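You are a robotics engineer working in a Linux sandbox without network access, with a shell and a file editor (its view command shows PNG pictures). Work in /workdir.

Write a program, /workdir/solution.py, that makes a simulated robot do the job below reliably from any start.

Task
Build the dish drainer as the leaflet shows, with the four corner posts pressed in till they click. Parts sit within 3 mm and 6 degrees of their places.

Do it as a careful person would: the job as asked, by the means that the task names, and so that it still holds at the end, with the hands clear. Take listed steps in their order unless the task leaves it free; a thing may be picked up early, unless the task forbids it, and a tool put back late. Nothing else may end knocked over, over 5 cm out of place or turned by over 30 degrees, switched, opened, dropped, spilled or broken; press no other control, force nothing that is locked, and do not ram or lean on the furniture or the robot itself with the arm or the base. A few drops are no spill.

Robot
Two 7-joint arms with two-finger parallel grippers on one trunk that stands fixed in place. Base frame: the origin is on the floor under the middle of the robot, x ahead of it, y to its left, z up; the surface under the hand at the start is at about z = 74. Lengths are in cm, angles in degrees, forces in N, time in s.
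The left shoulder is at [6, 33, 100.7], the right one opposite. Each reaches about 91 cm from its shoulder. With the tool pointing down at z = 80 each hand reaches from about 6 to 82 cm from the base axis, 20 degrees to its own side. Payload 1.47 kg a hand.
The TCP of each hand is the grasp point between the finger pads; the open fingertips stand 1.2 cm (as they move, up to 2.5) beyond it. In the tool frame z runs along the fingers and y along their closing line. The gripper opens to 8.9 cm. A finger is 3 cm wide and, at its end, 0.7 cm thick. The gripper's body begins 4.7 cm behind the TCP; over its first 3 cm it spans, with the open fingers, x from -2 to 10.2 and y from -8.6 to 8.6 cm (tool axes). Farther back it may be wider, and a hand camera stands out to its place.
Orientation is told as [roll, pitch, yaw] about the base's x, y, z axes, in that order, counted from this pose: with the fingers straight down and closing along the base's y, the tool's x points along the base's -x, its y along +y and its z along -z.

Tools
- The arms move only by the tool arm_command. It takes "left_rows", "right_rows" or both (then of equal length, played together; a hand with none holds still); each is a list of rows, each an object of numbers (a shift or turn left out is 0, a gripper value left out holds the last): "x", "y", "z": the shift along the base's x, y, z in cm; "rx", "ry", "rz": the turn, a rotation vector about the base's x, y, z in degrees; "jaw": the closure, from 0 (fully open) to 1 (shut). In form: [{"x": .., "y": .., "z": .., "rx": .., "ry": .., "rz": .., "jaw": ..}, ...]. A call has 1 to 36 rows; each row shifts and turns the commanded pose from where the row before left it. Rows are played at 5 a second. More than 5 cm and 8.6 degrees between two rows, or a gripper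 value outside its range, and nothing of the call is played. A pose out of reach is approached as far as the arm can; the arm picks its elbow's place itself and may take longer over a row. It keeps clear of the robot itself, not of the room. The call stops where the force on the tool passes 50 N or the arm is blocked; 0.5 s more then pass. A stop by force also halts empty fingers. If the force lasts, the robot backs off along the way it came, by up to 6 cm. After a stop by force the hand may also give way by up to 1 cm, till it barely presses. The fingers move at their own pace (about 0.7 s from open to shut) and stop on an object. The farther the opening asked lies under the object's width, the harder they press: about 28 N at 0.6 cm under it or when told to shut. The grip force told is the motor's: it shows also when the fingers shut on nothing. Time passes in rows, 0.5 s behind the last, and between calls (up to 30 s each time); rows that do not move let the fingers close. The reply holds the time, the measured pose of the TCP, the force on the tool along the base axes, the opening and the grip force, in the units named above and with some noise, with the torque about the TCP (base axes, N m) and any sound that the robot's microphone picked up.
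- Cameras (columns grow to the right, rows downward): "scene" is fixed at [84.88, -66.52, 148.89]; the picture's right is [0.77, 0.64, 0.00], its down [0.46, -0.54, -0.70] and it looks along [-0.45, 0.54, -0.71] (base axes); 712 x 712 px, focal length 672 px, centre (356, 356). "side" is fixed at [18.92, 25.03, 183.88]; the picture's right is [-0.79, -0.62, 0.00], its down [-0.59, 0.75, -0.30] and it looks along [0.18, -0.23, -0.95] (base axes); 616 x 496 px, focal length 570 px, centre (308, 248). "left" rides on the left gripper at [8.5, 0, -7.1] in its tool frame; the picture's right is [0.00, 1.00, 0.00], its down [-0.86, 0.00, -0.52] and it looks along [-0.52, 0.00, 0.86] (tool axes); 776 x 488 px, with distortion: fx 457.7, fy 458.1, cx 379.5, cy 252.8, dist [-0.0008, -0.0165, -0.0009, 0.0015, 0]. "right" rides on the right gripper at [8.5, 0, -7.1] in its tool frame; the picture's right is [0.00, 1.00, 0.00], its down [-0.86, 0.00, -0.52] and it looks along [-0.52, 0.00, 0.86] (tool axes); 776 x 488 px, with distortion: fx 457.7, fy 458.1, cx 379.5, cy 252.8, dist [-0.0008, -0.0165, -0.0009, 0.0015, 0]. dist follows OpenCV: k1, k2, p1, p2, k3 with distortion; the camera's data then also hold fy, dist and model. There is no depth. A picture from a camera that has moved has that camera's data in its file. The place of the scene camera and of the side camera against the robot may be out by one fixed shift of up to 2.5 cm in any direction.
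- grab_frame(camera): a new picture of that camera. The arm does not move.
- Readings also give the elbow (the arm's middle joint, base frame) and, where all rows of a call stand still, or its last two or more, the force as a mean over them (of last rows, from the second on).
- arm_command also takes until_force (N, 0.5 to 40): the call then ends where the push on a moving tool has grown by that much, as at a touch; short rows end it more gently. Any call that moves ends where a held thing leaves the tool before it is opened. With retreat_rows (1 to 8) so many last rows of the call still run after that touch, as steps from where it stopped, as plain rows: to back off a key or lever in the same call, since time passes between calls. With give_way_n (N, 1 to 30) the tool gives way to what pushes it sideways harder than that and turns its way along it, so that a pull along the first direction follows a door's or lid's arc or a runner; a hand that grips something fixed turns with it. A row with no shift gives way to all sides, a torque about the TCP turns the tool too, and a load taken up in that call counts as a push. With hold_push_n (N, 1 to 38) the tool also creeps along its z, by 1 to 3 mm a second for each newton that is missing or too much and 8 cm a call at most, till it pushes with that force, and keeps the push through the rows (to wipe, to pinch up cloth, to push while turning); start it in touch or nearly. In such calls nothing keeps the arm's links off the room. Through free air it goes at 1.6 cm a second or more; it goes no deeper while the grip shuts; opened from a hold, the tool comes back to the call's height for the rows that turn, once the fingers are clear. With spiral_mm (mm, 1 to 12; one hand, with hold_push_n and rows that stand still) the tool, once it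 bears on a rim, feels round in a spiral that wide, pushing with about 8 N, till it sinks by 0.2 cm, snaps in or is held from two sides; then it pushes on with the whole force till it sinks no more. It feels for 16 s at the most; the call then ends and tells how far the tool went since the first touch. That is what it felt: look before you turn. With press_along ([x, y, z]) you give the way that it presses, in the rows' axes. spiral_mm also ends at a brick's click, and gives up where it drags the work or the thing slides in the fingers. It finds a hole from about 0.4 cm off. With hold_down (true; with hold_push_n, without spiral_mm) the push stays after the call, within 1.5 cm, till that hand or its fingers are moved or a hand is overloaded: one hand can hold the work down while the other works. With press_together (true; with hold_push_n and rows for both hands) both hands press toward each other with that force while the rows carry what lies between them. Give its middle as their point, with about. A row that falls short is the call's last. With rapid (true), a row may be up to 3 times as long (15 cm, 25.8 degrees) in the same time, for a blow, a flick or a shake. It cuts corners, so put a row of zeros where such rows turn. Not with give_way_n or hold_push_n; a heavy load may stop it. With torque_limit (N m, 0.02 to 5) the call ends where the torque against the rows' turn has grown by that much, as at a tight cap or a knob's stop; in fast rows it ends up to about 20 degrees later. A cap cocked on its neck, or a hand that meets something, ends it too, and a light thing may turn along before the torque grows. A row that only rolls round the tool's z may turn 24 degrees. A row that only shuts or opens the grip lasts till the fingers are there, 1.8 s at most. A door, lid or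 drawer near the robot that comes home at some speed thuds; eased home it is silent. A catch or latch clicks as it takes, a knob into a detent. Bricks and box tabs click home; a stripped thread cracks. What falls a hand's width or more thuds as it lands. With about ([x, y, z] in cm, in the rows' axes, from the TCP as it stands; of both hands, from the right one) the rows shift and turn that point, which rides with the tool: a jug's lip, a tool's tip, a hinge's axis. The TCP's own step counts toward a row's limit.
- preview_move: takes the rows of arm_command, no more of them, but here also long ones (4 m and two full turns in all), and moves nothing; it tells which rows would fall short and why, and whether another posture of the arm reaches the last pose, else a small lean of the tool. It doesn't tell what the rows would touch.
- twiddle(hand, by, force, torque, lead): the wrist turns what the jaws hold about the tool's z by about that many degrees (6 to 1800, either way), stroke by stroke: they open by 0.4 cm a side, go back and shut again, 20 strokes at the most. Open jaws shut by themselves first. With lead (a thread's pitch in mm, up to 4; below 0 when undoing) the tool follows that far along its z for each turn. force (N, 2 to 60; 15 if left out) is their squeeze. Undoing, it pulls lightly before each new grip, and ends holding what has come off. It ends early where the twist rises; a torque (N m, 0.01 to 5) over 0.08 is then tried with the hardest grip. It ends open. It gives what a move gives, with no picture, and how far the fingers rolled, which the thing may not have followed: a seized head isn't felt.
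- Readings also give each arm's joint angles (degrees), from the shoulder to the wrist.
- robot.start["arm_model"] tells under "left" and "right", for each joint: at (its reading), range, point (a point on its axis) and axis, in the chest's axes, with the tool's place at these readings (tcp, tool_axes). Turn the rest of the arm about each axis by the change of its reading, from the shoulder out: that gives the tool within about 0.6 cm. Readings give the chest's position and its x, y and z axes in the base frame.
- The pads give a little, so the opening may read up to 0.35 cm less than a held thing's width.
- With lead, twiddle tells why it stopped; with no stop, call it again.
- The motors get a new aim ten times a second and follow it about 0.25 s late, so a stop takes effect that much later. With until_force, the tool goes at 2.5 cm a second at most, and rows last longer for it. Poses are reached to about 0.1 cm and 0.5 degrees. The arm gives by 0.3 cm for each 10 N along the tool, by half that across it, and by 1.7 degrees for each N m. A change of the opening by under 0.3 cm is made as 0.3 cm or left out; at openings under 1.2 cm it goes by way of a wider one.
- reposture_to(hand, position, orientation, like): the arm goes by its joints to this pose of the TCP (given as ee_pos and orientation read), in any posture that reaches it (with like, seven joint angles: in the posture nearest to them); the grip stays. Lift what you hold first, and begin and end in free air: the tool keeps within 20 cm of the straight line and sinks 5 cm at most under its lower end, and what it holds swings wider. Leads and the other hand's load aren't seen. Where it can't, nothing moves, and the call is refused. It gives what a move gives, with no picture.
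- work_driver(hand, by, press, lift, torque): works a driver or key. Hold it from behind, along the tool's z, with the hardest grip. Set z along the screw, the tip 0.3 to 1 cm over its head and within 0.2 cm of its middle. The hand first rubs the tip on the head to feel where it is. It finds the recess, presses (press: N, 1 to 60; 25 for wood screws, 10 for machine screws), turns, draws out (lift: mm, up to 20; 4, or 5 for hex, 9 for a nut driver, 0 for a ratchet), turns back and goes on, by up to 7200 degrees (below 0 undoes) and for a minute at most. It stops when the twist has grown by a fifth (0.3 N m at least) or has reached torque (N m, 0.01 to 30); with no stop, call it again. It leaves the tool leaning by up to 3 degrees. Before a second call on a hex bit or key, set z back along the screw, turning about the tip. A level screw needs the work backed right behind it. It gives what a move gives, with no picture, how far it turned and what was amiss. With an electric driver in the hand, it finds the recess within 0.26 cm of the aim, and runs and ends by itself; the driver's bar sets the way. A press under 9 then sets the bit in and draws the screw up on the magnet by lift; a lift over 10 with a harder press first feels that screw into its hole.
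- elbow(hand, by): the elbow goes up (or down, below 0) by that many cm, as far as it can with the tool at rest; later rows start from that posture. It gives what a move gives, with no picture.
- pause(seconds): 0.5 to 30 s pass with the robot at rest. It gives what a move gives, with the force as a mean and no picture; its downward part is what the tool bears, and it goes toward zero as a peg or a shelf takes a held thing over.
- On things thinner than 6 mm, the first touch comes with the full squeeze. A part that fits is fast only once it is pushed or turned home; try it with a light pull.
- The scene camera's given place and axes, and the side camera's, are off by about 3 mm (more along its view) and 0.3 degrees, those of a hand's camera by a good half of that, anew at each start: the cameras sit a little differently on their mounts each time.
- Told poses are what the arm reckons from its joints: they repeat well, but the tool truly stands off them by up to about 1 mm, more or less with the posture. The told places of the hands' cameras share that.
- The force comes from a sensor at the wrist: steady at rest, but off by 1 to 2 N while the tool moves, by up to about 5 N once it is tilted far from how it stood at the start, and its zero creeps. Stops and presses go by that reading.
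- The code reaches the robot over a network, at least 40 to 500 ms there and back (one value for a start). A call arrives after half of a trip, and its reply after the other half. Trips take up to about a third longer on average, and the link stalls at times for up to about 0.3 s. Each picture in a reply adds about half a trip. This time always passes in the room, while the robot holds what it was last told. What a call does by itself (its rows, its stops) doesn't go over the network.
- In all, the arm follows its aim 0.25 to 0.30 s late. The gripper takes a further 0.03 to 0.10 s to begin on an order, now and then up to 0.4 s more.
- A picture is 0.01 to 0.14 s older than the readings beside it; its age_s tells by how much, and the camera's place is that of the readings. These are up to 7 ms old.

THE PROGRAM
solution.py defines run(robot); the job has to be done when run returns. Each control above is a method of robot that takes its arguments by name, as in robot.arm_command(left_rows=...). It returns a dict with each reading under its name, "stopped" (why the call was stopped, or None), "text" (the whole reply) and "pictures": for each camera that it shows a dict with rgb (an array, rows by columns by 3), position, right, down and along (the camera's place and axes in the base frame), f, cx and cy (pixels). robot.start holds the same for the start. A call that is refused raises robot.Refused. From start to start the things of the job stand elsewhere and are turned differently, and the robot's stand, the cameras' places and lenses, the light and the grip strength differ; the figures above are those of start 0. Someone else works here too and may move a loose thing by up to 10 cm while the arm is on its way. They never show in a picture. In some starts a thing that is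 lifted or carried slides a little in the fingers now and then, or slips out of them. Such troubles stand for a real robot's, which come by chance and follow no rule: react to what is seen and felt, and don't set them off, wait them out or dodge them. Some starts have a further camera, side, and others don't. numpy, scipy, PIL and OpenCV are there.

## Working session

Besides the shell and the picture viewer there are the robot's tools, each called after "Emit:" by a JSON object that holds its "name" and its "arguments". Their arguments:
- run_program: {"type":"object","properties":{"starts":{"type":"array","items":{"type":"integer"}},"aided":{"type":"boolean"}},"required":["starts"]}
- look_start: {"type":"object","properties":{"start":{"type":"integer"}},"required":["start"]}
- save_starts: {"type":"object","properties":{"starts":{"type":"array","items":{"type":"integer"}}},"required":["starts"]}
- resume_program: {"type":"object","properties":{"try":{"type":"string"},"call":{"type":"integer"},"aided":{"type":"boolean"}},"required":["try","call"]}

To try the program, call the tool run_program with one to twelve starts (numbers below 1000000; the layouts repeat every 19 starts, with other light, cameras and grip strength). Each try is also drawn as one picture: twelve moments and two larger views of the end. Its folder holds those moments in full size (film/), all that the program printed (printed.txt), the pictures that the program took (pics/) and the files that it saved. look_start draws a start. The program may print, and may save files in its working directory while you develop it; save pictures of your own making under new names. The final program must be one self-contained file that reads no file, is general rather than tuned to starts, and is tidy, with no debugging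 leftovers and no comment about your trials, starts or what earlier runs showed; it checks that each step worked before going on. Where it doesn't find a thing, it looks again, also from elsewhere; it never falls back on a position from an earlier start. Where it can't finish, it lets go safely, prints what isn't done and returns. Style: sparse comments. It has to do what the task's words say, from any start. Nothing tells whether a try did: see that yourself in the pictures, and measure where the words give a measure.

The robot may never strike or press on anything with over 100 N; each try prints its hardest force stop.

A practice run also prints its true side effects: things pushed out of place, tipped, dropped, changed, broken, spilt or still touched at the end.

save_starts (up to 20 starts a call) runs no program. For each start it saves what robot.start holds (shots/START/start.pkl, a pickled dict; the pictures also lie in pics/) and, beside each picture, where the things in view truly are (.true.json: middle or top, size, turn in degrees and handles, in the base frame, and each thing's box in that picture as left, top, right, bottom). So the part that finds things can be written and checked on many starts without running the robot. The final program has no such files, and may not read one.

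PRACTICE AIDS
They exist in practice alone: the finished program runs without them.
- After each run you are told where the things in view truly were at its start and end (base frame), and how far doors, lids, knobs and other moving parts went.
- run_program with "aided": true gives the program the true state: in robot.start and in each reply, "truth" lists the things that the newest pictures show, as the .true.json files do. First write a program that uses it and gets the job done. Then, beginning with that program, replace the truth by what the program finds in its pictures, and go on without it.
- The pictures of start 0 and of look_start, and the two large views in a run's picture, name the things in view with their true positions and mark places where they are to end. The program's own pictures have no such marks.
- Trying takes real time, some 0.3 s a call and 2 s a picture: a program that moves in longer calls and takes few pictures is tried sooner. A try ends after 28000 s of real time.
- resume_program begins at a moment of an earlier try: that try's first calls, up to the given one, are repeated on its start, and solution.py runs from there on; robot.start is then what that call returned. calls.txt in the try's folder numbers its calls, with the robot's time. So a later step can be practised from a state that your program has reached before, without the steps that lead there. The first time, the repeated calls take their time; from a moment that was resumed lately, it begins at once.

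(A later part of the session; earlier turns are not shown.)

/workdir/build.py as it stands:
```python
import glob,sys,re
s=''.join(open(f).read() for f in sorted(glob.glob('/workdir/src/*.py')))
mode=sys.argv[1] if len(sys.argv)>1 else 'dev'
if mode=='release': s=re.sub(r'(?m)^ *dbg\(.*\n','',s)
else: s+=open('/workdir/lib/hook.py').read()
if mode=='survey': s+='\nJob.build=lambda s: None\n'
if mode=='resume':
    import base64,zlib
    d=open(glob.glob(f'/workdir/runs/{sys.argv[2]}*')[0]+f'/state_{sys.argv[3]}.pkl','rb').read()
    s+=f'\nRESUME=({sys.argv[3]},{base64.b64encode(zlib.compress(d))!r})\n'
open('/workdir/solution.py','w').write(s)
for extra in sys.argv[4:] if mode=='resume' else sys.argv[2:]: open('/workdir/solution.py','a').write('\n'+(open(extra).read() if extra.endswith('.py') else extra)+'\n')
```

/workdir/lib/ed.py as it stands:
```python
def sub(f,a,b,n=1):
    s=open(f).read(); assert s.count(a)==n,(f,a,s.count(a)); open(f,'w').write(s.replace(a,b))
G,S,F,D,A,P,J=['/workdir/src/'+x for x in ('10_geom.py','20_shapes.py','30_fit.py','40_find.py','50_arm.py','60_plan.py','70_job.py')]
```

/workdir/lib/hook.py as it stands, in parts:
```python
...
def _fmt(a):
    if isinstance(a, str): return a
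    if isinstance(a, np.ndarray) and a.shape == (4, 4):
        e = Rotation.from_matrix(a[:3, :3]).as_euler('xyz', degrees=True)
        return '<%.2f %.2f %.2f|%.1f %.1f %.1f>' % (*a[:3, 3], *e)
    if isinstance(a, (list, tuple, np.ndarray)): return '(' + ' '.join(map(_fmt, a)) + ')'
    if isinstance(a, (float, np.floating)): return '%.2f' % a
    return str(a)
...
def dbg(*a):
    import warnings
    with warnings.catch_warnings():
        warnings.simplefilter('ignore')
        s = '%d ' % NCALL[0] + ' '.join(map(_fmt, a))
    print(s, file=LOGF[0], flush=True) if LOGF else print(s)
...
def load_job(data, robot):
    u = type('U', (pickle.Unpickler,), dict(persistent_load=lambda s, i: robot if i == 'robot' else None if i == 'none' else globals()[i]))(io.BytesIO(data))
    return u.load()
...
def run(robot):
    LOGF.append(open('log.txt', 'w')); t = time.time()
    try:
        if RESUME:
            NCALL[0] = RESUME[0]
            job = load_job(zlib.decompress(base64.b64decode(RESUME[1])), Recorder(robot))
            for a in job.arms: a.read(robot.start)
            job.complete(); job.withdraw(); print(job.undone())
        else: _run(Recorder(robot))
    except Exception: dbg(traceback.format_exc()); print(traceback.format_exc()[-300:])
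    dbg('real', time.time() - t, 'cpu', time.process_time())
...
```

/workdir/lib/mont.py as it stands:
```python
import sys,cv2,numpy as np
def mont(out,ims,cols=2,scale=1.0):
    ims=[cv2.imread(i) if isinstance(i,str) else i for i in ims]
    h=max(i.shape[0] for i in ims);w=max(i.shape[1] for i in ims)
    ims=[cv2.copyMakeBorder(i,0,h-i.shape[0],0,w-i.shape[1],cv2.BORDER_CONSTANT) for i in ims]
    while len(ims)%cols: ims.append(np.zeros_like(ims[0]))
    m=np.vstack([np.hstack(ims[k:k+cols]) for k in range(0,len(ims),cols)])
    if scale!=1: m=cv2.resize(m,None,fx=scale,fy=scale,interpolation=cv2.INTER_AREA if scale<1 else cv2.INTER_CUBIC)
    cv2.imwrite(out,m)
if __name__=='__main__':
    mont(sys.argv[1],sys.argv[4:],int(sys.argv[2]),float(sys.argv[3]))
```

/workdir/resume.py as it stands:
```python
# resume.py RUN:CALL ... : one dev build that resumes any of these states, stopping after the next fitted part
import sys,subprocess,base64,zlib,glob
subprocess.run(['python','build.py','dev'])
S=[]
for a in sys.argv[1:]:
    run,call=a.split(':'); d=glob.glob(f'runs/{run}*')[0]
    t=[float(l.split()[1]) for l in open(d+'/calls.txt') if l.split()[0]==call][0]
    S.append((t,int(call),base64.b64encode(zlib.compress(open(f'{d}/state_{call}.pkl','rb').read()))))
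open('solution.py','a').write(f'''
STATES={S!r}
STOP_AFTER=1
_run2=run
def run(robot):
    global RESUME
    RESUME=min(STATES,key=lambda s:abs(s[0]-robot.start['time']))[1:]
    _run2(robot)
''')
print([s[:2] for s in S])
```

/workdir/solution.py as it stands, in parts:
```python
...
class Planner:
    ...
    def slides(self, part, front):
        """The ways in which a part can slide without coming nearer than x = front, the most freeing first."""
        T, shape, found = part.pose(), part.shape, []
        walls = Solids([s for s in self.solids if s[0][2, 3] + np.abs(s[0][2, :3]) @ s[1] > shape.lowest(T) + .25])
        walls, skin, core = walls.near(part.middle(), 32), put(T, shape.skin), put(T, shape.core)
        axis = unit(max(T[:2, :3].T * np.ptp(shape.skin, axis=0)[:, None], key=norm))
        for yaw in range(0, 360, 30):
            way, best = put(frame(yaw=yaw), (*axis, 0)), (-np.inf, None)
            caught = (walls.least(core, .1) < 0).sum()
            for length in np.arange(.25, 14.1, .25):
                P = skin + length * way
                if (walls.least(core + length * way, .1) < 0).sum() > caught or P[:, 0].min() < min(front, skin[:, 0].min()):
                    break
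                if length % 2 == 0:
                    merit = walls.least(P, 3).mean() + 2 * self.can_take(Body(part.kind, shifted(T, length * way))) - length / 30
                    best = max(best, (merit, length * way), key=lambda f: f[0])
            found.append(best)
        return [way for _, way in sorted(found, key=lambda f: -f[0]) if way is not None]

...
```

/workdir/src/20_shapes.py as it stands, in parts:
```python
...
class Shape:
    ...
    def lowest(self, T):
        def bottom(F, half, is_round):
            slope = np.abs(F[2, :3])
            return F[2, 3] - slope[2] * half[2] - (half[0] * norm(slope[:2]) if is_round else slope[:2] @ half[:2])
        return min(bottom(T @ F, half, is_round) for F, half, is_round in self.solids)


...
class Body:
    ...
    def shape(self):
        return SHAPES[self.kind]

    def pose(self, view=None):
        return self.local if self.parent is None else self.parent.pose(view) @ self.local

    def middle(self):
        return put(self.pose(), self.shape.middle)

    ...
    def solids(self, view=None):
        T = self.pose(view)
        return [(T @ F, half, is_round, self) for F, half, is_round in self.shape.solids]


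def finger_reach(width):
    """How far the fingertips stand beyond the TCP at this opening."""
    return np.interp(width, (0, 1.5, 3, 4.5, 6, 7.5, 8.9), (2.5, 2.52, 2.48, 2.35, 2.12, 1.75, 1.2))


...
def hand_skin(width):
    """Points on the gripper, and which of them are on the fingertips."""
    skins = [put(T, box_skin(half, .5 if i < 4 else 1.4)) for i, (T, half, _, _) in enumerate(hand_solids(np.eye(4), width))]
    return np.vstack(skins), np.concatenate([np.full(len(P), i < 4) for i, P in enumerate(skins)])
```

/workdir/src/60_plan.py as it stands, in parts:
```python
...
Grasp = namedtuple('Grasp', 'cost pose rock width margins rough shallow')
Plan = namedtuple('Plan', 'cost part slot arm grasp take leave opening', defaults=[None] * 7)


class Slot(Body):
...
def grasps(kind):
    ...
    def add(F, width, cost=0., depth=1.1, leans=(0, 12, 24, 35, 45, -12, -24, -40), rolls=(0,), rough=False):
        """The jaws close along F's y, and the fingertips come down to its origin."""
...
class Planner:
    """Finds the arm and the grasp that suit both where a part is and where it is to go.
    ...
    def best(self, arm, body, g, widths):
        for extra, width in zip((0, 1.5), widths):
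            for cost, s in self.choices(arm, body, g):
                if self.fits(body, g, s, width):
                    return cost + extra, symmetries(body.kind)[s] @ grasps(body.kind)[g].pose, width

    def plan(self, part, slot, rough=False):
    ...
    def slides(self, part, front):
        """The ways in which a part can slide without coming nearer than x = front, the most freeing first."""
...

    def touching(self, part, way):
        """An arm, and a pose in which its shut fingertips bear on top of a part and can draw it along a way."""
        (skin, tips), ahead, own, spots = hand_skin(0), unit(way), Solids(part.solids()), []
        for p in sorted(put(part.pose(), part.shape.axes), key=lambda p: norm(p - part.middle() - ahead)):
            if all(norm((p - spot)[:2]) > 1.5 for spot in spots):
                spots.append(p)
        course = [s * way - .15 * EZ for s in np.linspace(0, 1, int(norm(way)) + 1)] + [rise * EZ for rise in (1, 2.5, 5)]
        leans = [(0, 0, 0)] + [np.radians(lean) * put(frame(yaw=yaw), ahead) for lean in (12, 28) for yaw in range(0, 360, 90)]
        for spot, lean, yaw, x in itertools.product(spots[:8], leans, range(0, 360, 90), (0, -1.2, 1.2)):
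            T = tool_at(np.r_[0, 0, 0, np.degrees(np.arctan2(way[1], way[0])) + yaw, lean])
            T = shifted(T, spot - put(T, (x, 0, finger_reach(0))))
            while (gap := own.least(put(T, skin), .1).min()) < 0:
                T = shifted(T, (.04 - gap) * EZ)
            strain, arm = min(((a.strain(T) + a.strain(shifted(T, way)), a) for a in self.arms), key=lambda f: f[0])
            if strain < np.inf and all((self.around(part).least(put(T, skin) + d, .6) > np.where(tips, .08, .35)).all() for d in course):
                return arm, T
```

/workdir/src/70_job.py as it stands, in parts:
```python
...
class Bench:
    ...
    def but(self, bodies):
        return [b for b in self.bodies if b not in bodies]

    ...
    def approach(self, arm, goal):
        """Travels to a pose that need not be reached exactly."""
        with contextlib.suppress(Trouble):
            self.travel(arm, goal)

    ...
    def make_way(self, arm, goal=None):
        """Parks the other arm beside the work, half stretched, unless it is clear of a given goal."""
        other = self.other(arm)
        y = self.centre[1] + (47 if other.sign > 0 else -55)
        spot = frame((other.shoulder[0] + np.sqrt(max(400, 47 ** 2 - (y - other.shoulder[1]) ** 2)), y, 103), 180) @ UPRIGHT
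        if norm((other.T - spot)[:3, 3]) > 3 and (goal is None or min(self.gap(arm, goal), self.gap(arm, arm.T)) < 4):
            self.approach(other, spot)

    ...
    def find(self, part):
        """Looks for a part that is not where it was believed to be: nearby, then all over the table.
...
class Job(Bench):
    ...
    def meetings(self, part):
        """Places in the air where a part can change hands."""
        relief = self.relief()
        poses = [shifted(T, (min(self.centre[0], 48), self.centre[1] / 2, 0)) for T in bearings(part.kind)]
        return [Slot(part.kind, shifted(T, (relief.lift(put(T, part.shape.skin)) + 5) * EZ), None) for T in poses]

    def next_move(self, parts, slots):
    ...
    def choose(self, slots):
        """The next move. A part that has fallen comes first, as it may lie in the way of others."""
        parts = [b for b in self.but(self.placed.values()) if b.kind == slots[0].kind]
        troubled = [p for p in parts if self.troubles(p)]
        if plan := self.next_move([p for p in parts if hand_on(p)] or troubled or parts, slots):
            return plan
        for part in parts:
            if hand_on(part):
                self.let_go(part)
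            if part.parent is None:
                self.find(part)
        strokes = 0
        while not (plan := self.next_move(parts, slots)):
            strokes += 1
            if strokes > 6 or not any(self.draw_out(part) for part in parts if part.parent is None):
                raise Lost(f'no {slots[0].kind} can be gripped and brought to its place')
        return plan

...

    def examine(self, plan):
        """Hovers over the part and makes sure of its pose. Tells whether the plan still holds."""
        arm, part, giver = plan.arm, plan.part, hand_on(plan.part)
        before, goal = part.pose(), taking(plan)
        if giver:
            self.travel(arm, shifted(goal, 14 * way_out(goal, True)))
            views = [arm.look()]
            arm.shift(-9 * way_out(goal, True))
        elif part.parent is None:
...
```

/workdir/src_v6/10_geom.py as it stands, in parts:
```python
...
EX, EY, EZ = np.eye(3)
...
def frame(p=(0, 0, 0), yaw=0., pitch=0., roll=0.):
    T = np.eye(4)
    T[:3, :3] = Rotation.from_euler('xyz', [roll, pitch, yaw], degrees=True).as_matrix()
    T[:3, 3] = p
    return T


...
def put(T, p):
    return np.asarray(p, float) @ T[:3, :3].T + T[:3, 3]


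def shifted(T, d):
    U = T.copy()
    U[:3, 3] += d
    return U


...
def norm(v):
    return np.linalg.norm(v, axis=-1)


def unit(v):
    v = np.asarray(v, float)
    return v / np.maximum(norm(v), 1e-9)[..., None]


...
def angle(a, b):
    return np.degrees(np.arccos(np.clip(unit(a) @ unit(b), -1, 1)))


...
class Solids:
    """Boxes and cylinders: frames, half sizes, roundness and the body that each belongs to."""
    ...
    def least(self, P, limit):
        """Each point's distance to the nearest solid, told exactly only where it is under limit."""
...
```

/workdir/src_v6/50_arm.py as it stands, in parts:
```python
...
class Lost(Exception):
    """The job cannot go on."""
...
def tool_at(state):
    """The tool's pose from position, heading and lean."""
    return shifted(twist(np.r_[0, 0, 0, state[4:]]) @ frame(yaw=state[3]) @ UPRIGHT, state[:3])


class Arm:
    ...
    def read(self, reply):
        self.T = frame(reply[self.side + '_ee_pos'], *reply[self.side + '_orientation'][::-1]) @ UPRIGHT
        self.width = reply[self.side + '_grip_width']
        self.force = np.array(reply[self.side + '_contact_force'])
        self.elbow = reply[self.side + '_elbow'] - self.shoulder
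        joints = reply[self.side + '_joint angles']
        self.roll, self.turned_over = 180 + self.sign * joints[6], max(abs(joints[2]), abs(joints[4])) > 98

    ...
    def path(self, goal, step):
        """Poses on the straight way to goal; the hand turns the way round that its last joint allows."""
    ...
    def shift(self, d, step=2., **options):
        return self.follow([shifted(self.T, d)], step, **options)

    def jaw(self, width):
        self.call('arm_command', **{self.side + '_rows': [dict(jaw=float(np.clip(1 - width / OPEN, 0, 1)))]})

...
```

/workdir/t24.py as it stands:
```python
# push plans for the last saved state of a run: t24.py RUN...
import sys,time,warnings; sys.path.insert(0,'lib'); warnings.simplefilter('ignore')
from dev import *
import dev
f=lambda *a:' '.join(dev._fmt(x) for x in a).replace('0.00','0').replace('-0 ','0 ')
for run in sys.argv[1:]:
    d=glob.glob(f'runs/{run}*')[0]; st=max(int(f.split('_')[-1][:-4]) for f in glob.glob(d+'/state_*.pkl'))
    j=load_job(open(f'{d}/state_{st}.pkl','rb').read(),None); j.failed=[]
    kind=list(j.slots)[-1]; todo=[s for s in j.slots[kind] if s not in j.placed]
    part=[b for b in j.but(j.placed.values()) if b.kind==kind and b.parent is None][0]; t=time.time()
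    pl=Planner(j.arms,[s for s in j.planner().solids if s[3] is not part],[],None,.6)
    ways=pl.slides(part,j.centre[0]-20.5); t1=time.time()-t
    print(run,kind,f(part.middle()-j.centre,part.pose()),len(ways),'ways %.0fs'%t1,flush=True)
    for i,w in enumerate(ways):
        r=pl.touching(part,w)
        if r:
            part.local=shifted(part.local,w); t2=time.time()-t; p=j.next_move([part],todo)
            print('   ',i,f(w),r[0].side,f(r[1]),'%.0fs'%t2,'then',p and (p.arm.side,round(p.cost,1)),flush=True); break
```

Emit:
{"name": "resume_program", "arguments": {"try": "020_start48", "call": 226}}

```text
start 48: the program ran to its end; ended at 881 s after 108 calls; force stops 0; side effects: none; picture: runs/026_start48/film.png
truly, at the start (base frame, cm): drainer base middle [59.6, 11.1, 75.2], turned -94.0 degrees; hoop runner middle [63.3, 58.7, 74.8], turned -3.0 degrees; hoop runner middle [44.1, 45.9, 75.8], turned -110.0 degrees; plate hoop middle [65.0, 52.3, 79.4], turned -88.0 degrees; plate hoop middle [65.2, 48.3, 79.4], turned -88.0 degrees; plate hoop middle [65.3, 44.2, 79.4], turned -88.0 degrees; plate hoop middle [65.5, 40.1, 79.4], turned -88.0 degrees; plate hoop middle [65.6, 36.0, 79.4], turned -88.0 degrees; plate hoop middle [65.8, 31.9, 79.4], turned -88.0 degrees; side rail middle [58.0, -32.9, 75.7], turned -5.0 degrees; side rail middle [58.5, -28.1, 75.7], turned -5.0 degrees; cup peg middle [49.3, -14.2, 78.6], turned -95.0 degrees; cup peg middle [56.2, -14.9, 78.6], turned -95.0 degrees; cup peg middle [63.2, -15.6, 78.6], turned -95.0 degrees; cup peg middle [70.2, -16.2, 78.6], turned -95.0 degrees; cutlery holder middle [65.1, -22.3, 79.2], turned -95.0 degrees
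truly, at the end (base frame, cm): drainer base middle [59.6, 11.1, 75.2], turned -94.0 degrees; hoop runner middle [63.8, 14.0, 75.5], turned -94.0 degrees; hoop runner middle [55.8, 14.5, 75.5], turned 86.0 degrees; plate hoop middle [59.6, 10.8, 78.9], turned -94.0 degrees; plate hoop middle [59.8, 13.0, 78.9], turned -94.0 degrees; plate hoop middle [59.9, 15.5, 78.9], turned -94.0 degrees; plate hoop middle [60.1, 18.0, 78.9], turned -94.0 degrees; plate hoop middle [59.4, 8.0, 78.9], turned 86.0 degrees; plate hoop middle [60.3, 20.5, 78.9], turned -94.0 degrees; side rail middle [58.0, -32.9, 75.7], turned -5.0 degrees; side rail middle [58.5, -28.1, 75.7], turned -5.0 degrees; cup peg middle [49.3, -14.2, 78.6], turned -95.0 degrees; cup peg middle [56.2, -14.9, 78.6], turned -95.0 degrees; cup peg middle [63.2, -15.6, 78.6], turned -95.0 degrees; cup peg middle [70.2, -16.2, 78.6], turned -95.0 degrees; cutlery holder middle [65.1, -22.3, 79.2], turned -95.0 degrees
^^^^^^^^^^^^^^^^^^^^^^^^^^^^^^^^^^^^^^^^^^^^^^^^^^^^^^
  File "solution.py", line 1770, in step
    self.check(plan)
    ~~~~~~~~~~^^^^^^
  File "solution.py", line 1909, in check
    if STOP_AFTER <= 0: raise Lost('dev stop')
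                        ^^^^^^^^^^^^^^^^^^^^^^
<run_path>.Lost: dev stop
```

```bash
cd /workdir && for r in 025 026; do grep -e PUSH -e pushed -e bear -e found -e == -e TROUBLE -e " check" -e Lost: runs/${r}_*/log.txt | cut -c1-170 | sed 's/-\?0\.00\?\b/0/g; s/\b0\././g' | head -32; echo; done
```

```text
397 found rail (57.21 -27.56 75.00) .78 <57.21 -26.85 75.90|90 0 -.9>
397 PUSH rail <57.21 -26.85 75.90|90 0 -.9> (12.01 -7.19 0) right <58.24 -27.57 79.34|-180 0 149.1>
401  bear (.01 -.06 -.14) (-.40 -.30 2.30)
402  pushed (12.01 -7.41 -.12) (-.50 -.60 2.80)
411 found rail (69.21 -34.95 75.00) .78 <68.89 -34.41 75.90|90 0 162.8>
411 == rail right 2.91 <0 2.02 .70|-90 0 180> <48.00 .65 90.86|135.0 0 0> VIA
422 == rail left 2.11 <4.44 0 2.92|180 -12.0 180> <0 8.20 7.32|0 0 0> direct
448  check rail .70 141 <.02 .01 0|0 .1 -.1>
  File "solution.py", line 1909, in check
<run_path>.Lost: dev stop

234 found hoop (73.43 25.29 75.00) .80 <74.07 29.56 75.49|-89.1 72.4 172.1>
234 PUSH hoop <74.07 29.56 75.49|-89.1 72.4 172.1> (.72 -1.86 0) left <74.33 21.71 78.11|180 0 111.2>
237  pushed (.10 0 -.43) (.30 .20 .40)
245 found hoop (73.42 25.31 75.00) .79 <74.02 29.53 75.52|-89.7 72.6 172.5>
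245 PUSH hoop <74.02 29.53 75.52|-89.7 72.6 172.5> (-1.64 -11.89 0) left <72.44 21.69 78.75|180 0 82.1>
248  pushed (.03 .13 -.55) (.10 0 .50)
256 found hoop (73.43 25.26 75.00) .80 <73.83 29.58 75.47|-89.7 73.3 177.4>
256 PUSH hoop <73.83 29.58 75.47|-89.7 73.3 177.4> (-.91 1.78 0) left <69.83 26.36 79.43|180 0 -62.9>
259  pushed (.11 -.08 -.42) (-.10 -.10 .90)
267 found hoop (73.62 25.28 75.00) .80 <73.84 29.58 75.42|-89.8 73.9 177.7>
267 == hoop left 12.99 <-2.51 -3.62 5.77|76.4 -59.0 105.7> <48.00 8.60 83.17|0 -45.0 90> VIA
290 found hoop (50.69 35.59 75.00) .73 <49.28 40.65 75.30|78.9 90 0>
290 == hoop left .52 <-2.33 -4.00 4.05|180 -90 0> <48.00 8.60 83.17|0 -45.0 90> VIA
302 == hoop right .18 <0 0 8.46|180 0 90> <3.05 0 .72|0 0 0> direct
309 == hoop right .18 <0 0 8.46|180 0 90> <3.05 0 .72|0 0 0> direct
334  check hoop .64 72 <.03 .01 0|0 .4 -.1>
  File "solution.py", line 1909, in check
<run_path>.Lost: dev stop
```

```bash
cd /workdir && cat > v/e5.py <<'EOF'
import sys; sys.path.insert(0,'lib')
from ed import *
s=open(P).read()
a=s.index("    def touching(self")
s=s[:a]+'''    def stroke(self, part, way):
        """How shut fingertips can move a part along a way: from behind where there is room, else bearing on it."""
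        (skin, tips), own, ahead = hand_skin(0), Solids(part.solids()), unit(way)
        need, bite = np.where(tips, .08, .35), min(.3, .6 * own.half.min(1).max())
        sides = [put(frame(yaw=yaw), ahead) for yaw in (90, 270, 0, 180)]
        axes, spots = put(part.pose(), part.shape.axes), []
        for p in sorted(axes, key=lambda p: norm(p - part.middle() - ahead)):
            if all(norm((p - spot)[:2]) > 2 for spot in spots):
                spots.append(p)
        rear = min(axes, key=lambda p: p @ ahead + abs((p - part.middle()) @ sides[0]))
        offsets = [0 * ahead] + [r * side for r in (.4, .8, 1.2) for side in sides]
        leans = [0 * ahead] + [np.radians(lean) * side for lean in (12, 28) for side in sides]
        course = [s * ahead for s in np.arange(norm(way) + 2)] + [rise * EZ for rise in (1, 2.5, 5)]
        for spot, lean, offset, yaw in itertools.product([rear - 2 * ahead] + spots[:5], leans, offsets, range(0, 360, 90)):
            T = tool_at(np.r_[0, 0, 0, np.degrees(np.arctan2(way[1], way[0])) + yaw, lean])
            T = shifted(T, np.r_[(spot + offset)[:2], part.shape.lowest(part.pose())] - put(T, finger_reach(0) * EZ))
            strain, arm = min(((a.strain(T) + a.strain(shifted(T, way)), a) for a in self.arms), key=lambda f: f[0])
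            P = put(T, skin)
            while strain < np.inf and (gap := min(own.least(P, .1).min(), (self.around(part).least(P, .6) - need).min())) < 0:
                T, P = shifted(T, (.05 - gap) * EZ), P + (.05 - gap) * EZ
            lead = next((s for s in np.arange(0, 2.6, .25) if own.least(P[tips] + s * ahead, .1).min() < -bite), None)
            bearing = own.least(P[tips] - (bite + .1) * EZ, .1).min() < -bite
            if strain < np.inf and (lead or bearing) and all((self.around(part).least(P + d, .6) >= need).all() for d in course):
                return Stroke(arm, T, way + (0 if bearing else lead) * ahead, bearing)
'''
open(P,'w').write(s)
sub(P,"defaults=[None] * 7)\n","defaults=[None] * 7)\nStroke = namedtuple('Stroke', 'arm start way bearing')\n")
s=open(J).read()
a=s.index("        strokes = 0\n"); b=s.index("    def examine(")
s=s[:a]+'''        in_vain = []
        for _ in range(8):
            if plan := self.next_move(parts, slots):
                return plan
            if not any(self.slide_out(part, in_vain) for part in parts if part.parent is None):
                break
        raise Lost(f'no {slots[0].kind} can be gripped and brought to its place')

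    def slide_out(self, part, in_vain):
        """Slides a part out of a place where it cannot be gripped. Tells whether there was a way left to try."""
        planner = Planner(self.arms, [s for s in self.planner().solids if s[3] is not part], [], None, .6)
        ways = [way for way in planner.slides(part, self.centre[0] - 20.5) if all(angle(way, v) > 15 for v in in_vain)]
        if not (stroke := next(filter(None, (planner.stroke(part, way) for way in ways)), None)):
            return False
        arm, before = stroke.arm, part.middle()
        dbg('PUSH', part.kind, part.pose(), stroke.way, arm.side, stroke.start, stroke.bearing)
        self.make_way(arm)
        arm.jaw(0)
        self.approach(arm, shifted(stroke.start, 2 * EZ))
        arm.shift(-(3.4 if stroke.bearing else 2) * EZ, .15, until_force=3)
        if norm((arm.T - stroke.start)[:3, 3] + .7 * EZ) < 1.2:
            arm.shift(-.12 * stroke.bearing * EZ)
            dbg(' bear', (arm.T - stroke.start)[:3, 3], arm.force)
            arm.shift(stroke.way, .5, until_force=10)
            part.local = shifted(part.local, (arm.T - stroke.start)[:3, 3] * (1, 1, 0))
        dbg(' pushed', (arm.T - stroke.start)[:3, 3], arm.force)
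        arm.shift(5 * EZ)
        self.find(part)
        in_vain[:] = in_vain + [stroke.way] if norm(part.middle() - before) < .5 else []
        return True

'''+s[b:]
open(J,'w').write(s)
EOF
python v/e5.py; python build.py dev; sed -i 's/pl.touching/pl.stroke/; s/f(r\[1\]),/f(r[1],r[2],r[3]),/' t24.py
(python t24.py 019_start45 019_start55 020_start48 020_start57 019_start40 > v/o1.txt 2>&1 &  python t24.py 020_start60 020_start61 020_start73 022_start128 022_start129 > v/o2.txt 2>&1; wait); cat v/o1.txt v/o2.txt | grep -v ways
```

```text
    0 (-3.57 1.80 0) right <51.23 -10.45 78.83|180.0 0.0 63.2> (-4.91 2.48 0) False 2s then ('right', 0.0)
    0 (-4.37 -6.70 0) right <73.73 -4.99 78.94|180.0 -28.0 -33.1> (-4.37 -6.70 0) True 83s then ('right', np.float64(1.6))
    0 (-1.20 -7.91 0) left <70.34 30.09 80.04|-180.0 -12.0 81.4> (-1.20 -7.91 0) True 6s then None
    0 (2.80 -2.86 0) right <50.01 -32.17 78.95|-180.0 0.0 -135.6> (2.80 -2.86 0) True 45s then ('right', np.float64(8.3))
    3 (-7.87 -1.41 0) right <72.35 -15.85 78.08|168.0 0.0 100.1> (-7.87 -1.41 0) True 188s then ('left', np.float64(2.1))
    0 (-4.79 3.62 0) right <46.11 -17.31 76.81|180.0 0.0 142.9> (-4.79 3.62 0) True 39s then ('left', np.float64(0.0))
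    0 (12.01 -7.19 0) right <58.24 -27.58 79.35|180.0 0.0 149.1> (12.01 -7.19 0) True 14s then ('right', np.float64(2.9))
    0 (-2.00 0.07 0) right <54.57 5.88 77.81|180.0 0.0 -2.0> (-2.50 0.09 0) False 0s then ('right', np.float64(0.3))
    0 (9.97 0.79 0) left <41.48 -6.37 81.33|180.0 0.0 -85.5> (10.97 0.87 0) False 8s then ('right', 0.0)
    0 (-8.00 -0.28 0) right <54.42 -5.43 77.19|180.0 -28.0 92.0> (-8.00 -0.28 0) True 166s then None
```

```bash
cd /workdir && cat > v/e6.py <<'EOF'
import sys; sys.path.insert(0,'lib')
from ed import *
sub(P,"if length % 2 == 0:","if length % 2 == 0 or length == 1:")
sub(J,"for _ in range(8):\n            if plan := self.next_move","for _ in range(12):\n            if plan := self.next_move")
sub(P,"bearing = own.least(P[tips] - (bite + .1) * EZ, .1).min() < -bite","bearing = own.least(P[tips] - (bite + .1) * EZ, .1).min() < -bite and norm(offset - (offset @ T[:3, 0]) * T[:3, 0]) < .6")
EOF
python v/e6.py; python resume.py 022_start129:472 020_start57:573 019_start45:255 019_start55:243; sed -i "s/except Exception: dbg(traceback.format_exc()); print(traceback.format_exc()\[-300:\])/except Exception: dbg(traceback.format_exc()); print(traceback.format_exc()[-70:])/" lib/hook.py solution.py
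```

```text
[(865.0, 472), (1084.8, 573), (550.0, 255), (462.0, 243)]
```

Emit:
{"name": "resume_program", "arguments": {"try": "022_start129", "call": 472}}

```text
start 129: the program ran to its end; ended at 1725 s after 190 calls; force stops 0; side effects: none; picture: runs/027_start129/film.png
truly, at the start (base frame, cm): drainer base middle [62.6, 11.5, 75.2], turned -89.0 degrees; hoop runner middle [65.2, 60.9, 74.8], turned -29.0 degrees; hoop runner middle [41.2, 24.9, 75.5], turned 93.0 degrees; plate hoop middle [63.2, 50.8, 79.4], turned -91.0 degrees; plate hoop middle [63.2, 46.7, 79.4], turned -91.0 degrees; plate hoop middle [63.1, 42.6, 79.4], turned -91.0 degrees; plate hoop middle [63.0, 38.5, 79.4], turned -91.0 degrees; plate hoop middle [62.9, 34.4, 79.4], turned -91.0 degrees; plate hoop middle [62.9, 30.3, 79.4], turned -91.0 degrees; side rail middle [58.5, -32.4, 75.7], turned 0.0 degrees; side rail middle [58.5, -27.6, 75.7], turned 0.0 degrees; cup peg middle [48.0, -14.7, 78.6], turned -90.0 degrees; cup peg middle [55.0, -14.7, 78.6], turned -90.0 degrees; cup peg middle [62.0, -14.7, 78.6], turned -90.0 degrees; cup peg middle [69.0, -14.7, 78.6], turned -90.0 degrees; cutlery holder middle [76.0, -23.3, 78.2], turned -1.0 degrees
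truly, at the end (base frame, cm): drainer base middle [62.5, 11.3, 75.2], turned -90.0 degrees; hoop runner middle [58.5, 14.5, 75.5], turned -90.0 degrees; hoop runner middle [66.5, 14.6, 75.5], turned 90.0 degrees; plate hoop middle [62.5, 8.3, 78.9], turned -89.0 degrees; plate hoop middle [62.5, 10.7, 78.9], turned -89.0 degrees; plate hoop middle [62.5, 13.3, 78.9], turned -89.0 degrees; plate hoop middle [62.5, 15.8, 78.9], turned -89.0 degrees; plate hoop middle [62.5, 18.3, 78.9], turned -89.0 degrees; plate hoop middle [62.4, 20.8, 78.9], turned -89.0 degrees; side rail middle [70.7, 11.4, 82.0], turned 90.0 degrees; side rail middle [54.3, 11.3, 82.0], turned 90.0 degrees; cup peg middle [54.3, 15.8, 84.7], turned -75.0 degrees; cup peg middle [70.7, 16.0, 84.7], turned -60.0 degrees; cup peg middle [46.1, -0.8, 74.6], turned -163.0 degrees; cup peg middle [54.4, 6.7, 84.7], turned 45.0 degrees; cutlery holder middle [62.6, 1.9, 78.9], turned -90.0 degrees
ace')
<run_path>.Lost: no peg can be gripped and brought to its place
```

Emit:
{"name": "resume_program", "arguments": {"try": "020_start57", "call": 573}}

```text
start 57: the program ran to its end; ended at 1497 s after 143 calls; force stops 0; side effects: none; picture: runs/028_start57/film.png
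truly, at the start (base frame, cm): drainer base middle [49.5, -2.0, 75.2], turned -91.0 degrees; hoop runner middle [53.4, 44.5, 75.4], turned -157.0 degrees; hoop runner middle [39.9, 25.9, 75.8], turned -117.0 degrees; plate hoop middle [55.4, 38.2, 79.4], turned -91.0 degrees; plate hoop middle [55.3, 34.1, 79.4], turned -91.0 degrees; plate hoop middle [55.3, 30.0, 79.4], turned -91.0 degrees; plate hoop middle [55.2, 25.9, 79.4], turned -91.0 degrees; plate hoop middle [55.1, 21.8, 79.4], turned -91.0 degrees; plate hoop middle [55.0, 17.7, 79.4], turned -91.0 degrees; side rail middle [48.1, -47.0, 75.7], turned -2.0 degrees; side rail middle [48.3, -42.2, 75.7], turned -2.0 degrees; cup peg middle [38.1, -29.0, 78.6], turned -92.0 degrees; cup peg middle [45.1, -29.2, 78.6], turned -92.0 degrees; cup peg middle [52.1, -29.4, 78.6], turned -92.0 degrees; cup peg middle [59.1, -29.6, 78.6], turned -92.0 degrees; cutlery holder middle [54.4, -36.0, 79.2], turned -92.0 degrees
truly, at the end (base frame, cm): drainer base middle [49.4, -2.2, 75.2], turned -91.0 degrees; hoop runner middle [45.5, 1.1, 75.5], turned 89.0 degrees; hoop runner middle [53.5, 0.9, 75.5], turned 89.0 degrees; plate hoop middle [49.4, -5.2, 78.9], turned -91.0 degrees; plate hoop middle [49.5, -2.7, 78.9], turned -91.0 degrees; plate hoop middle [49.5, -0.2, 78.9], turned -91.0 degrees; plate hoop middle [49.5, 2.3, 78.9], turned -91.0 degrees; plate hoop middle [49.5, 4.7, 78.9], turned -91.0 degrees; plate hoop middle [49.7, 7.3, 78.9], turned -91.0 degrees; side rail middle [48.3, -46.9, 75.7], turned -1.0 degrees; side rail middle [48.5, -42.1, 75.7], turned -1.0 degrees; cup peg middle [38.2, -28.9, 78.6], turned -91.0 degrees; cup peg middle [45.2, -29.1, 78.6], turned -91.0 degrees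; cup peg middle [52.2, -29.2, 78.6], turned -91.0 degrees; cup peg middle [59.2, -29.4, 78.6], turned -91.0 degrees; cutlery holder middle [49.3, -11.6, 78.9], turned -91.0 degrees
                     ^^^^^^^^^^^^^^^^^^^^^^
<run_path>.Lost: dev stop
```

Emit:
{"name": "resume_program", "arguments": {"try": "019_start45", "call": 255}}

```text
start 45: the program ran to its end; ended at 820 s after 103 calls; force stops 0; side effects: none; picture: runs/029_start45/film.png
truly, at the start (base frame, cm): drainer base middle [56.7, 7.9, 75.2], turned -89.0 degrees; hoop runner middle [71.4, 42.0, 74.8], turned -90.0 degrees; hoop runner middle [44.7, 38.3, 75.8], turned 112.0 degrees; plate hoop middle [63.3, 48.4, 79.4], turned -103.0 degrees; plate hoop middle [62.4, 44.4, 79.4], turned -103.0 degrees; plate hoop middle [61.5, 40.4, 79.4], turned -103.0 degrees; plate hoop middle [60.6, 36.4, 79.4], turned -103.0 degrees; plate hoop middle [59.7, 32.4, 79.4], turned -103.0 degrees; plate hoop middle [58.8, 28.4, 79.4], turned -103.0 degrees; side rail middle [54.7, -36.8, 75.7], turned -2.0 degrees; side rail middle [54.9, -32.0, 75.7], turned -2.0 degrees; cup peg middle [44.7, -18.8, 78.6], turned -92.0 degrees; cup peg middle [51.7, -19.0, 78.6], turned -92.0 degrees; cup peg middle [58.7, -19.2, 78.6], turned -92.0 degrees; cup peg middle [65.7, -19.4, 78.6], turned -92.0 degrees; cutlery holder middle [57.4, -44.4, 78.2], turned 178.0 degrees
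truly, at the end (base frame, cm): drainer base middle [56.6, 7.7, 75.2], turned -89.0 degrees; hoop runner middle [52.6, 10.8, 75.5], turned 91.0 degrees; hoop runner middle [60.6, 11.0, 75.5], turned 91.0 degrees; plate hoop middle [56.7, 4.6, 78.9], turned -89.0 degrees; plate hoop middle [56.7, 7.1, 78.9], turned -88.0 degrees; plate hoop middle [56.6, 9.6, 78.9], turned -88.0 degrees; plate hoop middle [56.5, 12.1, 78.9], turned -88.0 degrees; plate hoop middle [56.4, 14.6, 78.9], turned -88.0 degrees; plate hoop middle [56.4, 17.1, 78.9], turned -89.0 degrees; side rail middle [54.7, -36.8, 75.7], turned -2.0 degrees; side rail middle [54.9, -32.0, 75.7], turned -2.0 degrees; cup peg middle [44.7, -18.8, 78.6], turned -92.0 degrees; cup peg middle [51.7, -19.0, 78.6], turned -92.0 degrees; cup peg middle [58.7, -19.2, 78.6], turned -92.0 degrees; cup peg middle [65.7, -19.4, 78.6], turned -92.0 degrees; cutlery holder middle [56.8, -1.6, 78.9], turned -89.0 degrees
                     ^^^^^^^^^^^^^^^^^^^^^^
<run_path>.Lost: dev stop
```

```bash
cd /workdir && for r in 027 028 029; do grep -e PUSH -e pushed -e == -e TROUBLE -e " check" -e Lost: runs/${r}_*/log.txt | grep -v File | cut -c1-170 | sed 's/-\?0\.00\?\b/0/g; s/\b0\././g' | head -32; echo; done
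```

```text
479 PUSH peg <58.90 -3.28 74.65|177.7 90 0> (2.75 .11 0) left <50.04 -4.44 77.07|-180 28.0 -177.7> False
485  pushed (2.59 .01 .13) (-2.80 -.70 2.70)
494 PUSH peg <59.71 -3.32 74.65|179.7 90 0> (-10 -.06 0) right <55.18 -5.07 77.53|180 -12.0 90.3> True
499  pushed (-10.12 .04 -.20) (.10 -.50 -.40)
507 PUSH peg <51.98 -3.46 74.65|-175.3 90 0> (-3.70 2.56 0) left <51.86 -4.57 77.50|-152.0 0 -124.7> False
513  pushed (-3.72 2.57 .09) (.10 -1.20 2.80)
522 PUSH peg <51.13 -3.13 74.65|-175.9 90 0> (-2.90 1.96 0) left <51.78 -4.27 77.40|-168.0 0 -124.1> False
528  pushed (-2.94 1.94 .10) (.50 -.40 2.90)
537 PUSH peg <49.50 -1.71 74.65|174.2 90 0> (-2.03 -1.46 0) left <50.35 -.87 76.90|-180 12.0 -144.2> False
543  pushed (-1.94 -1.43 .04) (-.80 -.30 0)
552 PUSH peg <47.84 -3.67 74.65|-158.9 90 0> (1.36 1.10 0) left <40.73 -3.47 76.63|180 0 -141.1> False
558  pushed (1.31 1.13 .02) (-1.10 -.50 -.20)
567 PUSH peg <47.92 -4.20 74.65|-140.9 90 0> (.16 .99 0) left <45.10 -4.15 77.83|180 0 -99.1> True
573  pushed (.36 1.02 -.15) (.30 -.80 2.20)
582 PUSH peg <48.00 -3.58 74.65|-140.7 90 0> (-2.32 1.90 0) left <49.54 -4.31 76.63|180 0 -129.3> False
588  pushed (-2.12 1.92 0) (-.90 -.20 -.40)
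597 PUSH peg <46.42 -2.43 74.65|-140.1 90 0> (1.34 -1.12 0) left <40.50 2.52 76.63|-180 0 -129.9> False
603  pushed (1.27 -1.17 .03) (-.60 .10 -1.30)
612 PUSH peg <47.68 -3.55 74.65|-139.6 90 0> (1.65 .59 0) left <41.03 -1.03 76.63|180 0 -160.4> False
618  pushed (1.69 .56 .17) (-1.20 -.20 -.50)
629 PUSH peg <47.55 -4.06 74.65|-121.4 90 0> (-.52 .85 0) left <48.00 -4.78 77.63|180 0 -58.6> True
636  pushed (-.48 .94 -.19) (-.60 -1.00 1.00)
647 PUSH peg <47.23 -3.40 74.65|-122.0 90 0> (1.75 .06 0) left <41.66 1.02 76.63|-180 0 -178.0> False
653  pushed (1.57 .01 .09) (-1.00 0 -.70)
<run_path>.Lost: no peg can be gripped and brought to its place

594 PUSH post <53.57 -32.80 75.70|-164.0 90 0> (.97 -3.88 0) right <49.62 -31.40 79.16|180 -12.0 104.0> True
599  pushed (.81 -3.77 -.39) (.20 -.20 -1.00)
645 PUSH post <53.84 -32.71 75.70|-164.5 90 0> (-1.07 -3.85 0) right <50.03 -31.35 79.06|180 -12.0 74.5> True
650  pushed (-1.08 -3.97 -.27) (.40 -.10 -1.30)
658 PUSH post <53.44 -33.16 75.70|-164.6 90 0> (-.53 -1.93 0) right <49.73 -31.42 79.14|180 -12.0 74.6> True
663  pushed (-.42 -1.90 -.23) (.30 -.20 -1.00)
680 == post right 4.07 <-2.28 0 .48|0 78.0 0> <48.00 -3.83 89.51|0 45.0 90> VIA
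690 == post left .30 <.29 0 6.38|180 -12.0 180> <12.20 8.20 .72|0 0 0> direct
716  check post .83 82 <-.01 -.01 0|.2 -.2 0>
<run_path>.Lost: dev stop

276 PUSH divider <40.75 -5.12 74.78|82.8 -14.3 64.9> (-4.90 2.49 0) right <51.25 -10.45 78.85|180 0 63.1> False
281  pushed (-4.89 2.56 -.08) (.50 -.10 .30)
296 PUSH divider <38.34 -6.89 74.59|82.9 -12.8 81.9> (-1.39 3.75 0) left <44.17 -9.66 78.02|180 0 -69.7> True
302  pushed (-1.58 3.75 -.13) (-.30 -2.00 3.40)
311 == divider right 0 <0 2.34 4.00|90 -90 0> <48.00 7.29 90.27|135.0 0 0> VIA
323 == divider left 0 <0 0 9.10|180 0 180> <0 0 .30|0 0 0> direct
358  check divider .51 69 <-.03 -.02 0|.1 -.2 -.1>
<run_path>.Lost: dev stop
```

```bash
cd /workdir && cat > t25.py <<'EOF'
import sys,time,warnings; sys.path.insert(0,'lib'); warnings.simplefilter('ignore')
from dev import *
import dev
f=lambda *a:' '.join(dev._fmt(x) for x in a).replace('0.00','0').replace('-0 ','0 ')
j=load_job(open('runs/022_start129/state_472.pkl','rb').read(),None); j.failed=[]
todo=[s for s in j.slots['peg'] if s not in j.placed]
part=[b for b in j.but(j.placed.values()) if b.kind=='peg' and b.parent is None][0]
print('slot',f(todo[0].pose()), 'centre',f(j.centre))
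for T in (frame((47.23,-3.4,74.65),0,90,-122),frame((47.84,-3.67,74.65),0,90,-158.9),frame((46,3,74.65),0,90,-100),frame((44,-2,74.65),0,90,-90)):
    part.local=T
    for c in (.6,.15):
        pl=j.planner(part,c)
        takes=[(a.side[0],g) for g,gr in enumerate(grasps('peg')) for a in j.arms if pl.best(a,part,g,np.add(gr.width,gr.margins))]
        ms=j.meetings(part); firsts=[pl.plan(part,m,True) for m in ms]
        print(f(part.middle()),c,len(takes),takes[:8],[ (p.arm and p.arm.side[0]) for p in firsts], len(j.spots(part)))
    t=time.time(); p=j.next_move([part],todo); print('  ->',p and (p.arm.side,p.cost),time.time()-t)
print([f(m.pose()) for m in ms])
EOF
python t25.py
```

```text
slot <70.78 6.89 81.52|-0.0 0.0 -89.5> centre (62.42 11.39 74.00)
(45.49 -0.62 74.65) 0.6 31 [('r', 1), ('r', 2), ('l', 2), ('r', 3), ('r', 4), ('l', 4), ('r', 6), ('r', 7)] ['l', 'l', 'l', 'r', 'r', 'r', None, None, 'r', 'l'] 4
(45.49 -0.62 74.65) 0.15 34 [('r', 1), ('r', 2), ('l', 2), ('r', 3), ('r', 4), ('l', 4), ('r', 6), ('r', 7)] ['l', 'l', 'l', 'r', 'r', 'r', None, None, 'r', 'l'] 4
  -> None 107.26072430610657
(44.78 -2.49 74.65) 0.6 34 [('r', 1), ('r', 2), ('l', 2), ('r', 3), ('r', 4), ('l', 4), ('r', 6), ('r', 7)] ['l', 'l', 'r', 'r', 'r', 'r', None, None, 'r', 'l'] 4
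(44.78 -2.49 74.65) 0.15 35 [('r', 1), ('r', 2), ('l', 2), ('r', 3), ('r', 4), ('l', 4), ('r', 6), ('r', 7)] ['l', 'l', 'r', 'r', 'r', 'r', None, None, 'r', 'l'] 4
  -> None 99.10863304138184
(45.43 6.23 74.65) 0.6 48 [('r', 1), ('l', 1), ('r', 2), ('l', 2), ('r', 3), ('l', 3), ('r', 4), ('l', 4)] ['l', 'l', 'l', 'r', 'r', 'r', None, None, 'r', 'r'] 4
(45.43 6.23 74.65) 0.15 48 [('r', 1), ('l', 1), ('r', 2), ('l', 2), ('r', 3), ('l', 3), ('r', 4), ('l', 4)] ['l', 'l', 'l', 'r', 'r', 'r', None, None, 'r', 'r'] 4
  -> None 117.45474123954773
(44.00 1.27 74.65) 0.6 48 [('r', 1), ('l', 1), ('r', 2), ('l', 2), ('r', 3), ('l', 3), ('r', 4), ('l', 4)] ['l', 'l', 'l', 'r', 'r', 'r', None, None, 'l', 'r'] 4
(44.00 1.27 74.65) 0.15 48 [('r', 1), ('l', 1), ('r', 2), ('l', 2), ('r', 3), ('l', 3), ('r', 4), ('l', 4)] ['l', 'l', 'l', 'r', 'r', 'r', None, None, 'l', 'r'] 4
  -> None 96.84537124633789
['<48.00 3.38 87.97|-135.0 0.0 0.0>', '<48.00 8.01 83.19|-45.0 0.0 180.0>', '<51.27 5.70 89.40|90.0 45.0 -90.0>', '<48.00 8.01 87.97|180.0 -45.0 -90.0>', '<44.73 5.70 89.70|90.0 -45.0 90.0>', '<48.00 3.38 83.19|0.0 45.0 90.0>', '<48.00 5.70 89.40|180.0 0.0 0.0>', '<48.00 5.70 82.85|0.0 0.0 180.0>', '<48.00 8.97 83.75|90.0 -90.0 0.0>', '<48.00 2.42 83.75|-90.0 90.0 0.0>']
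```

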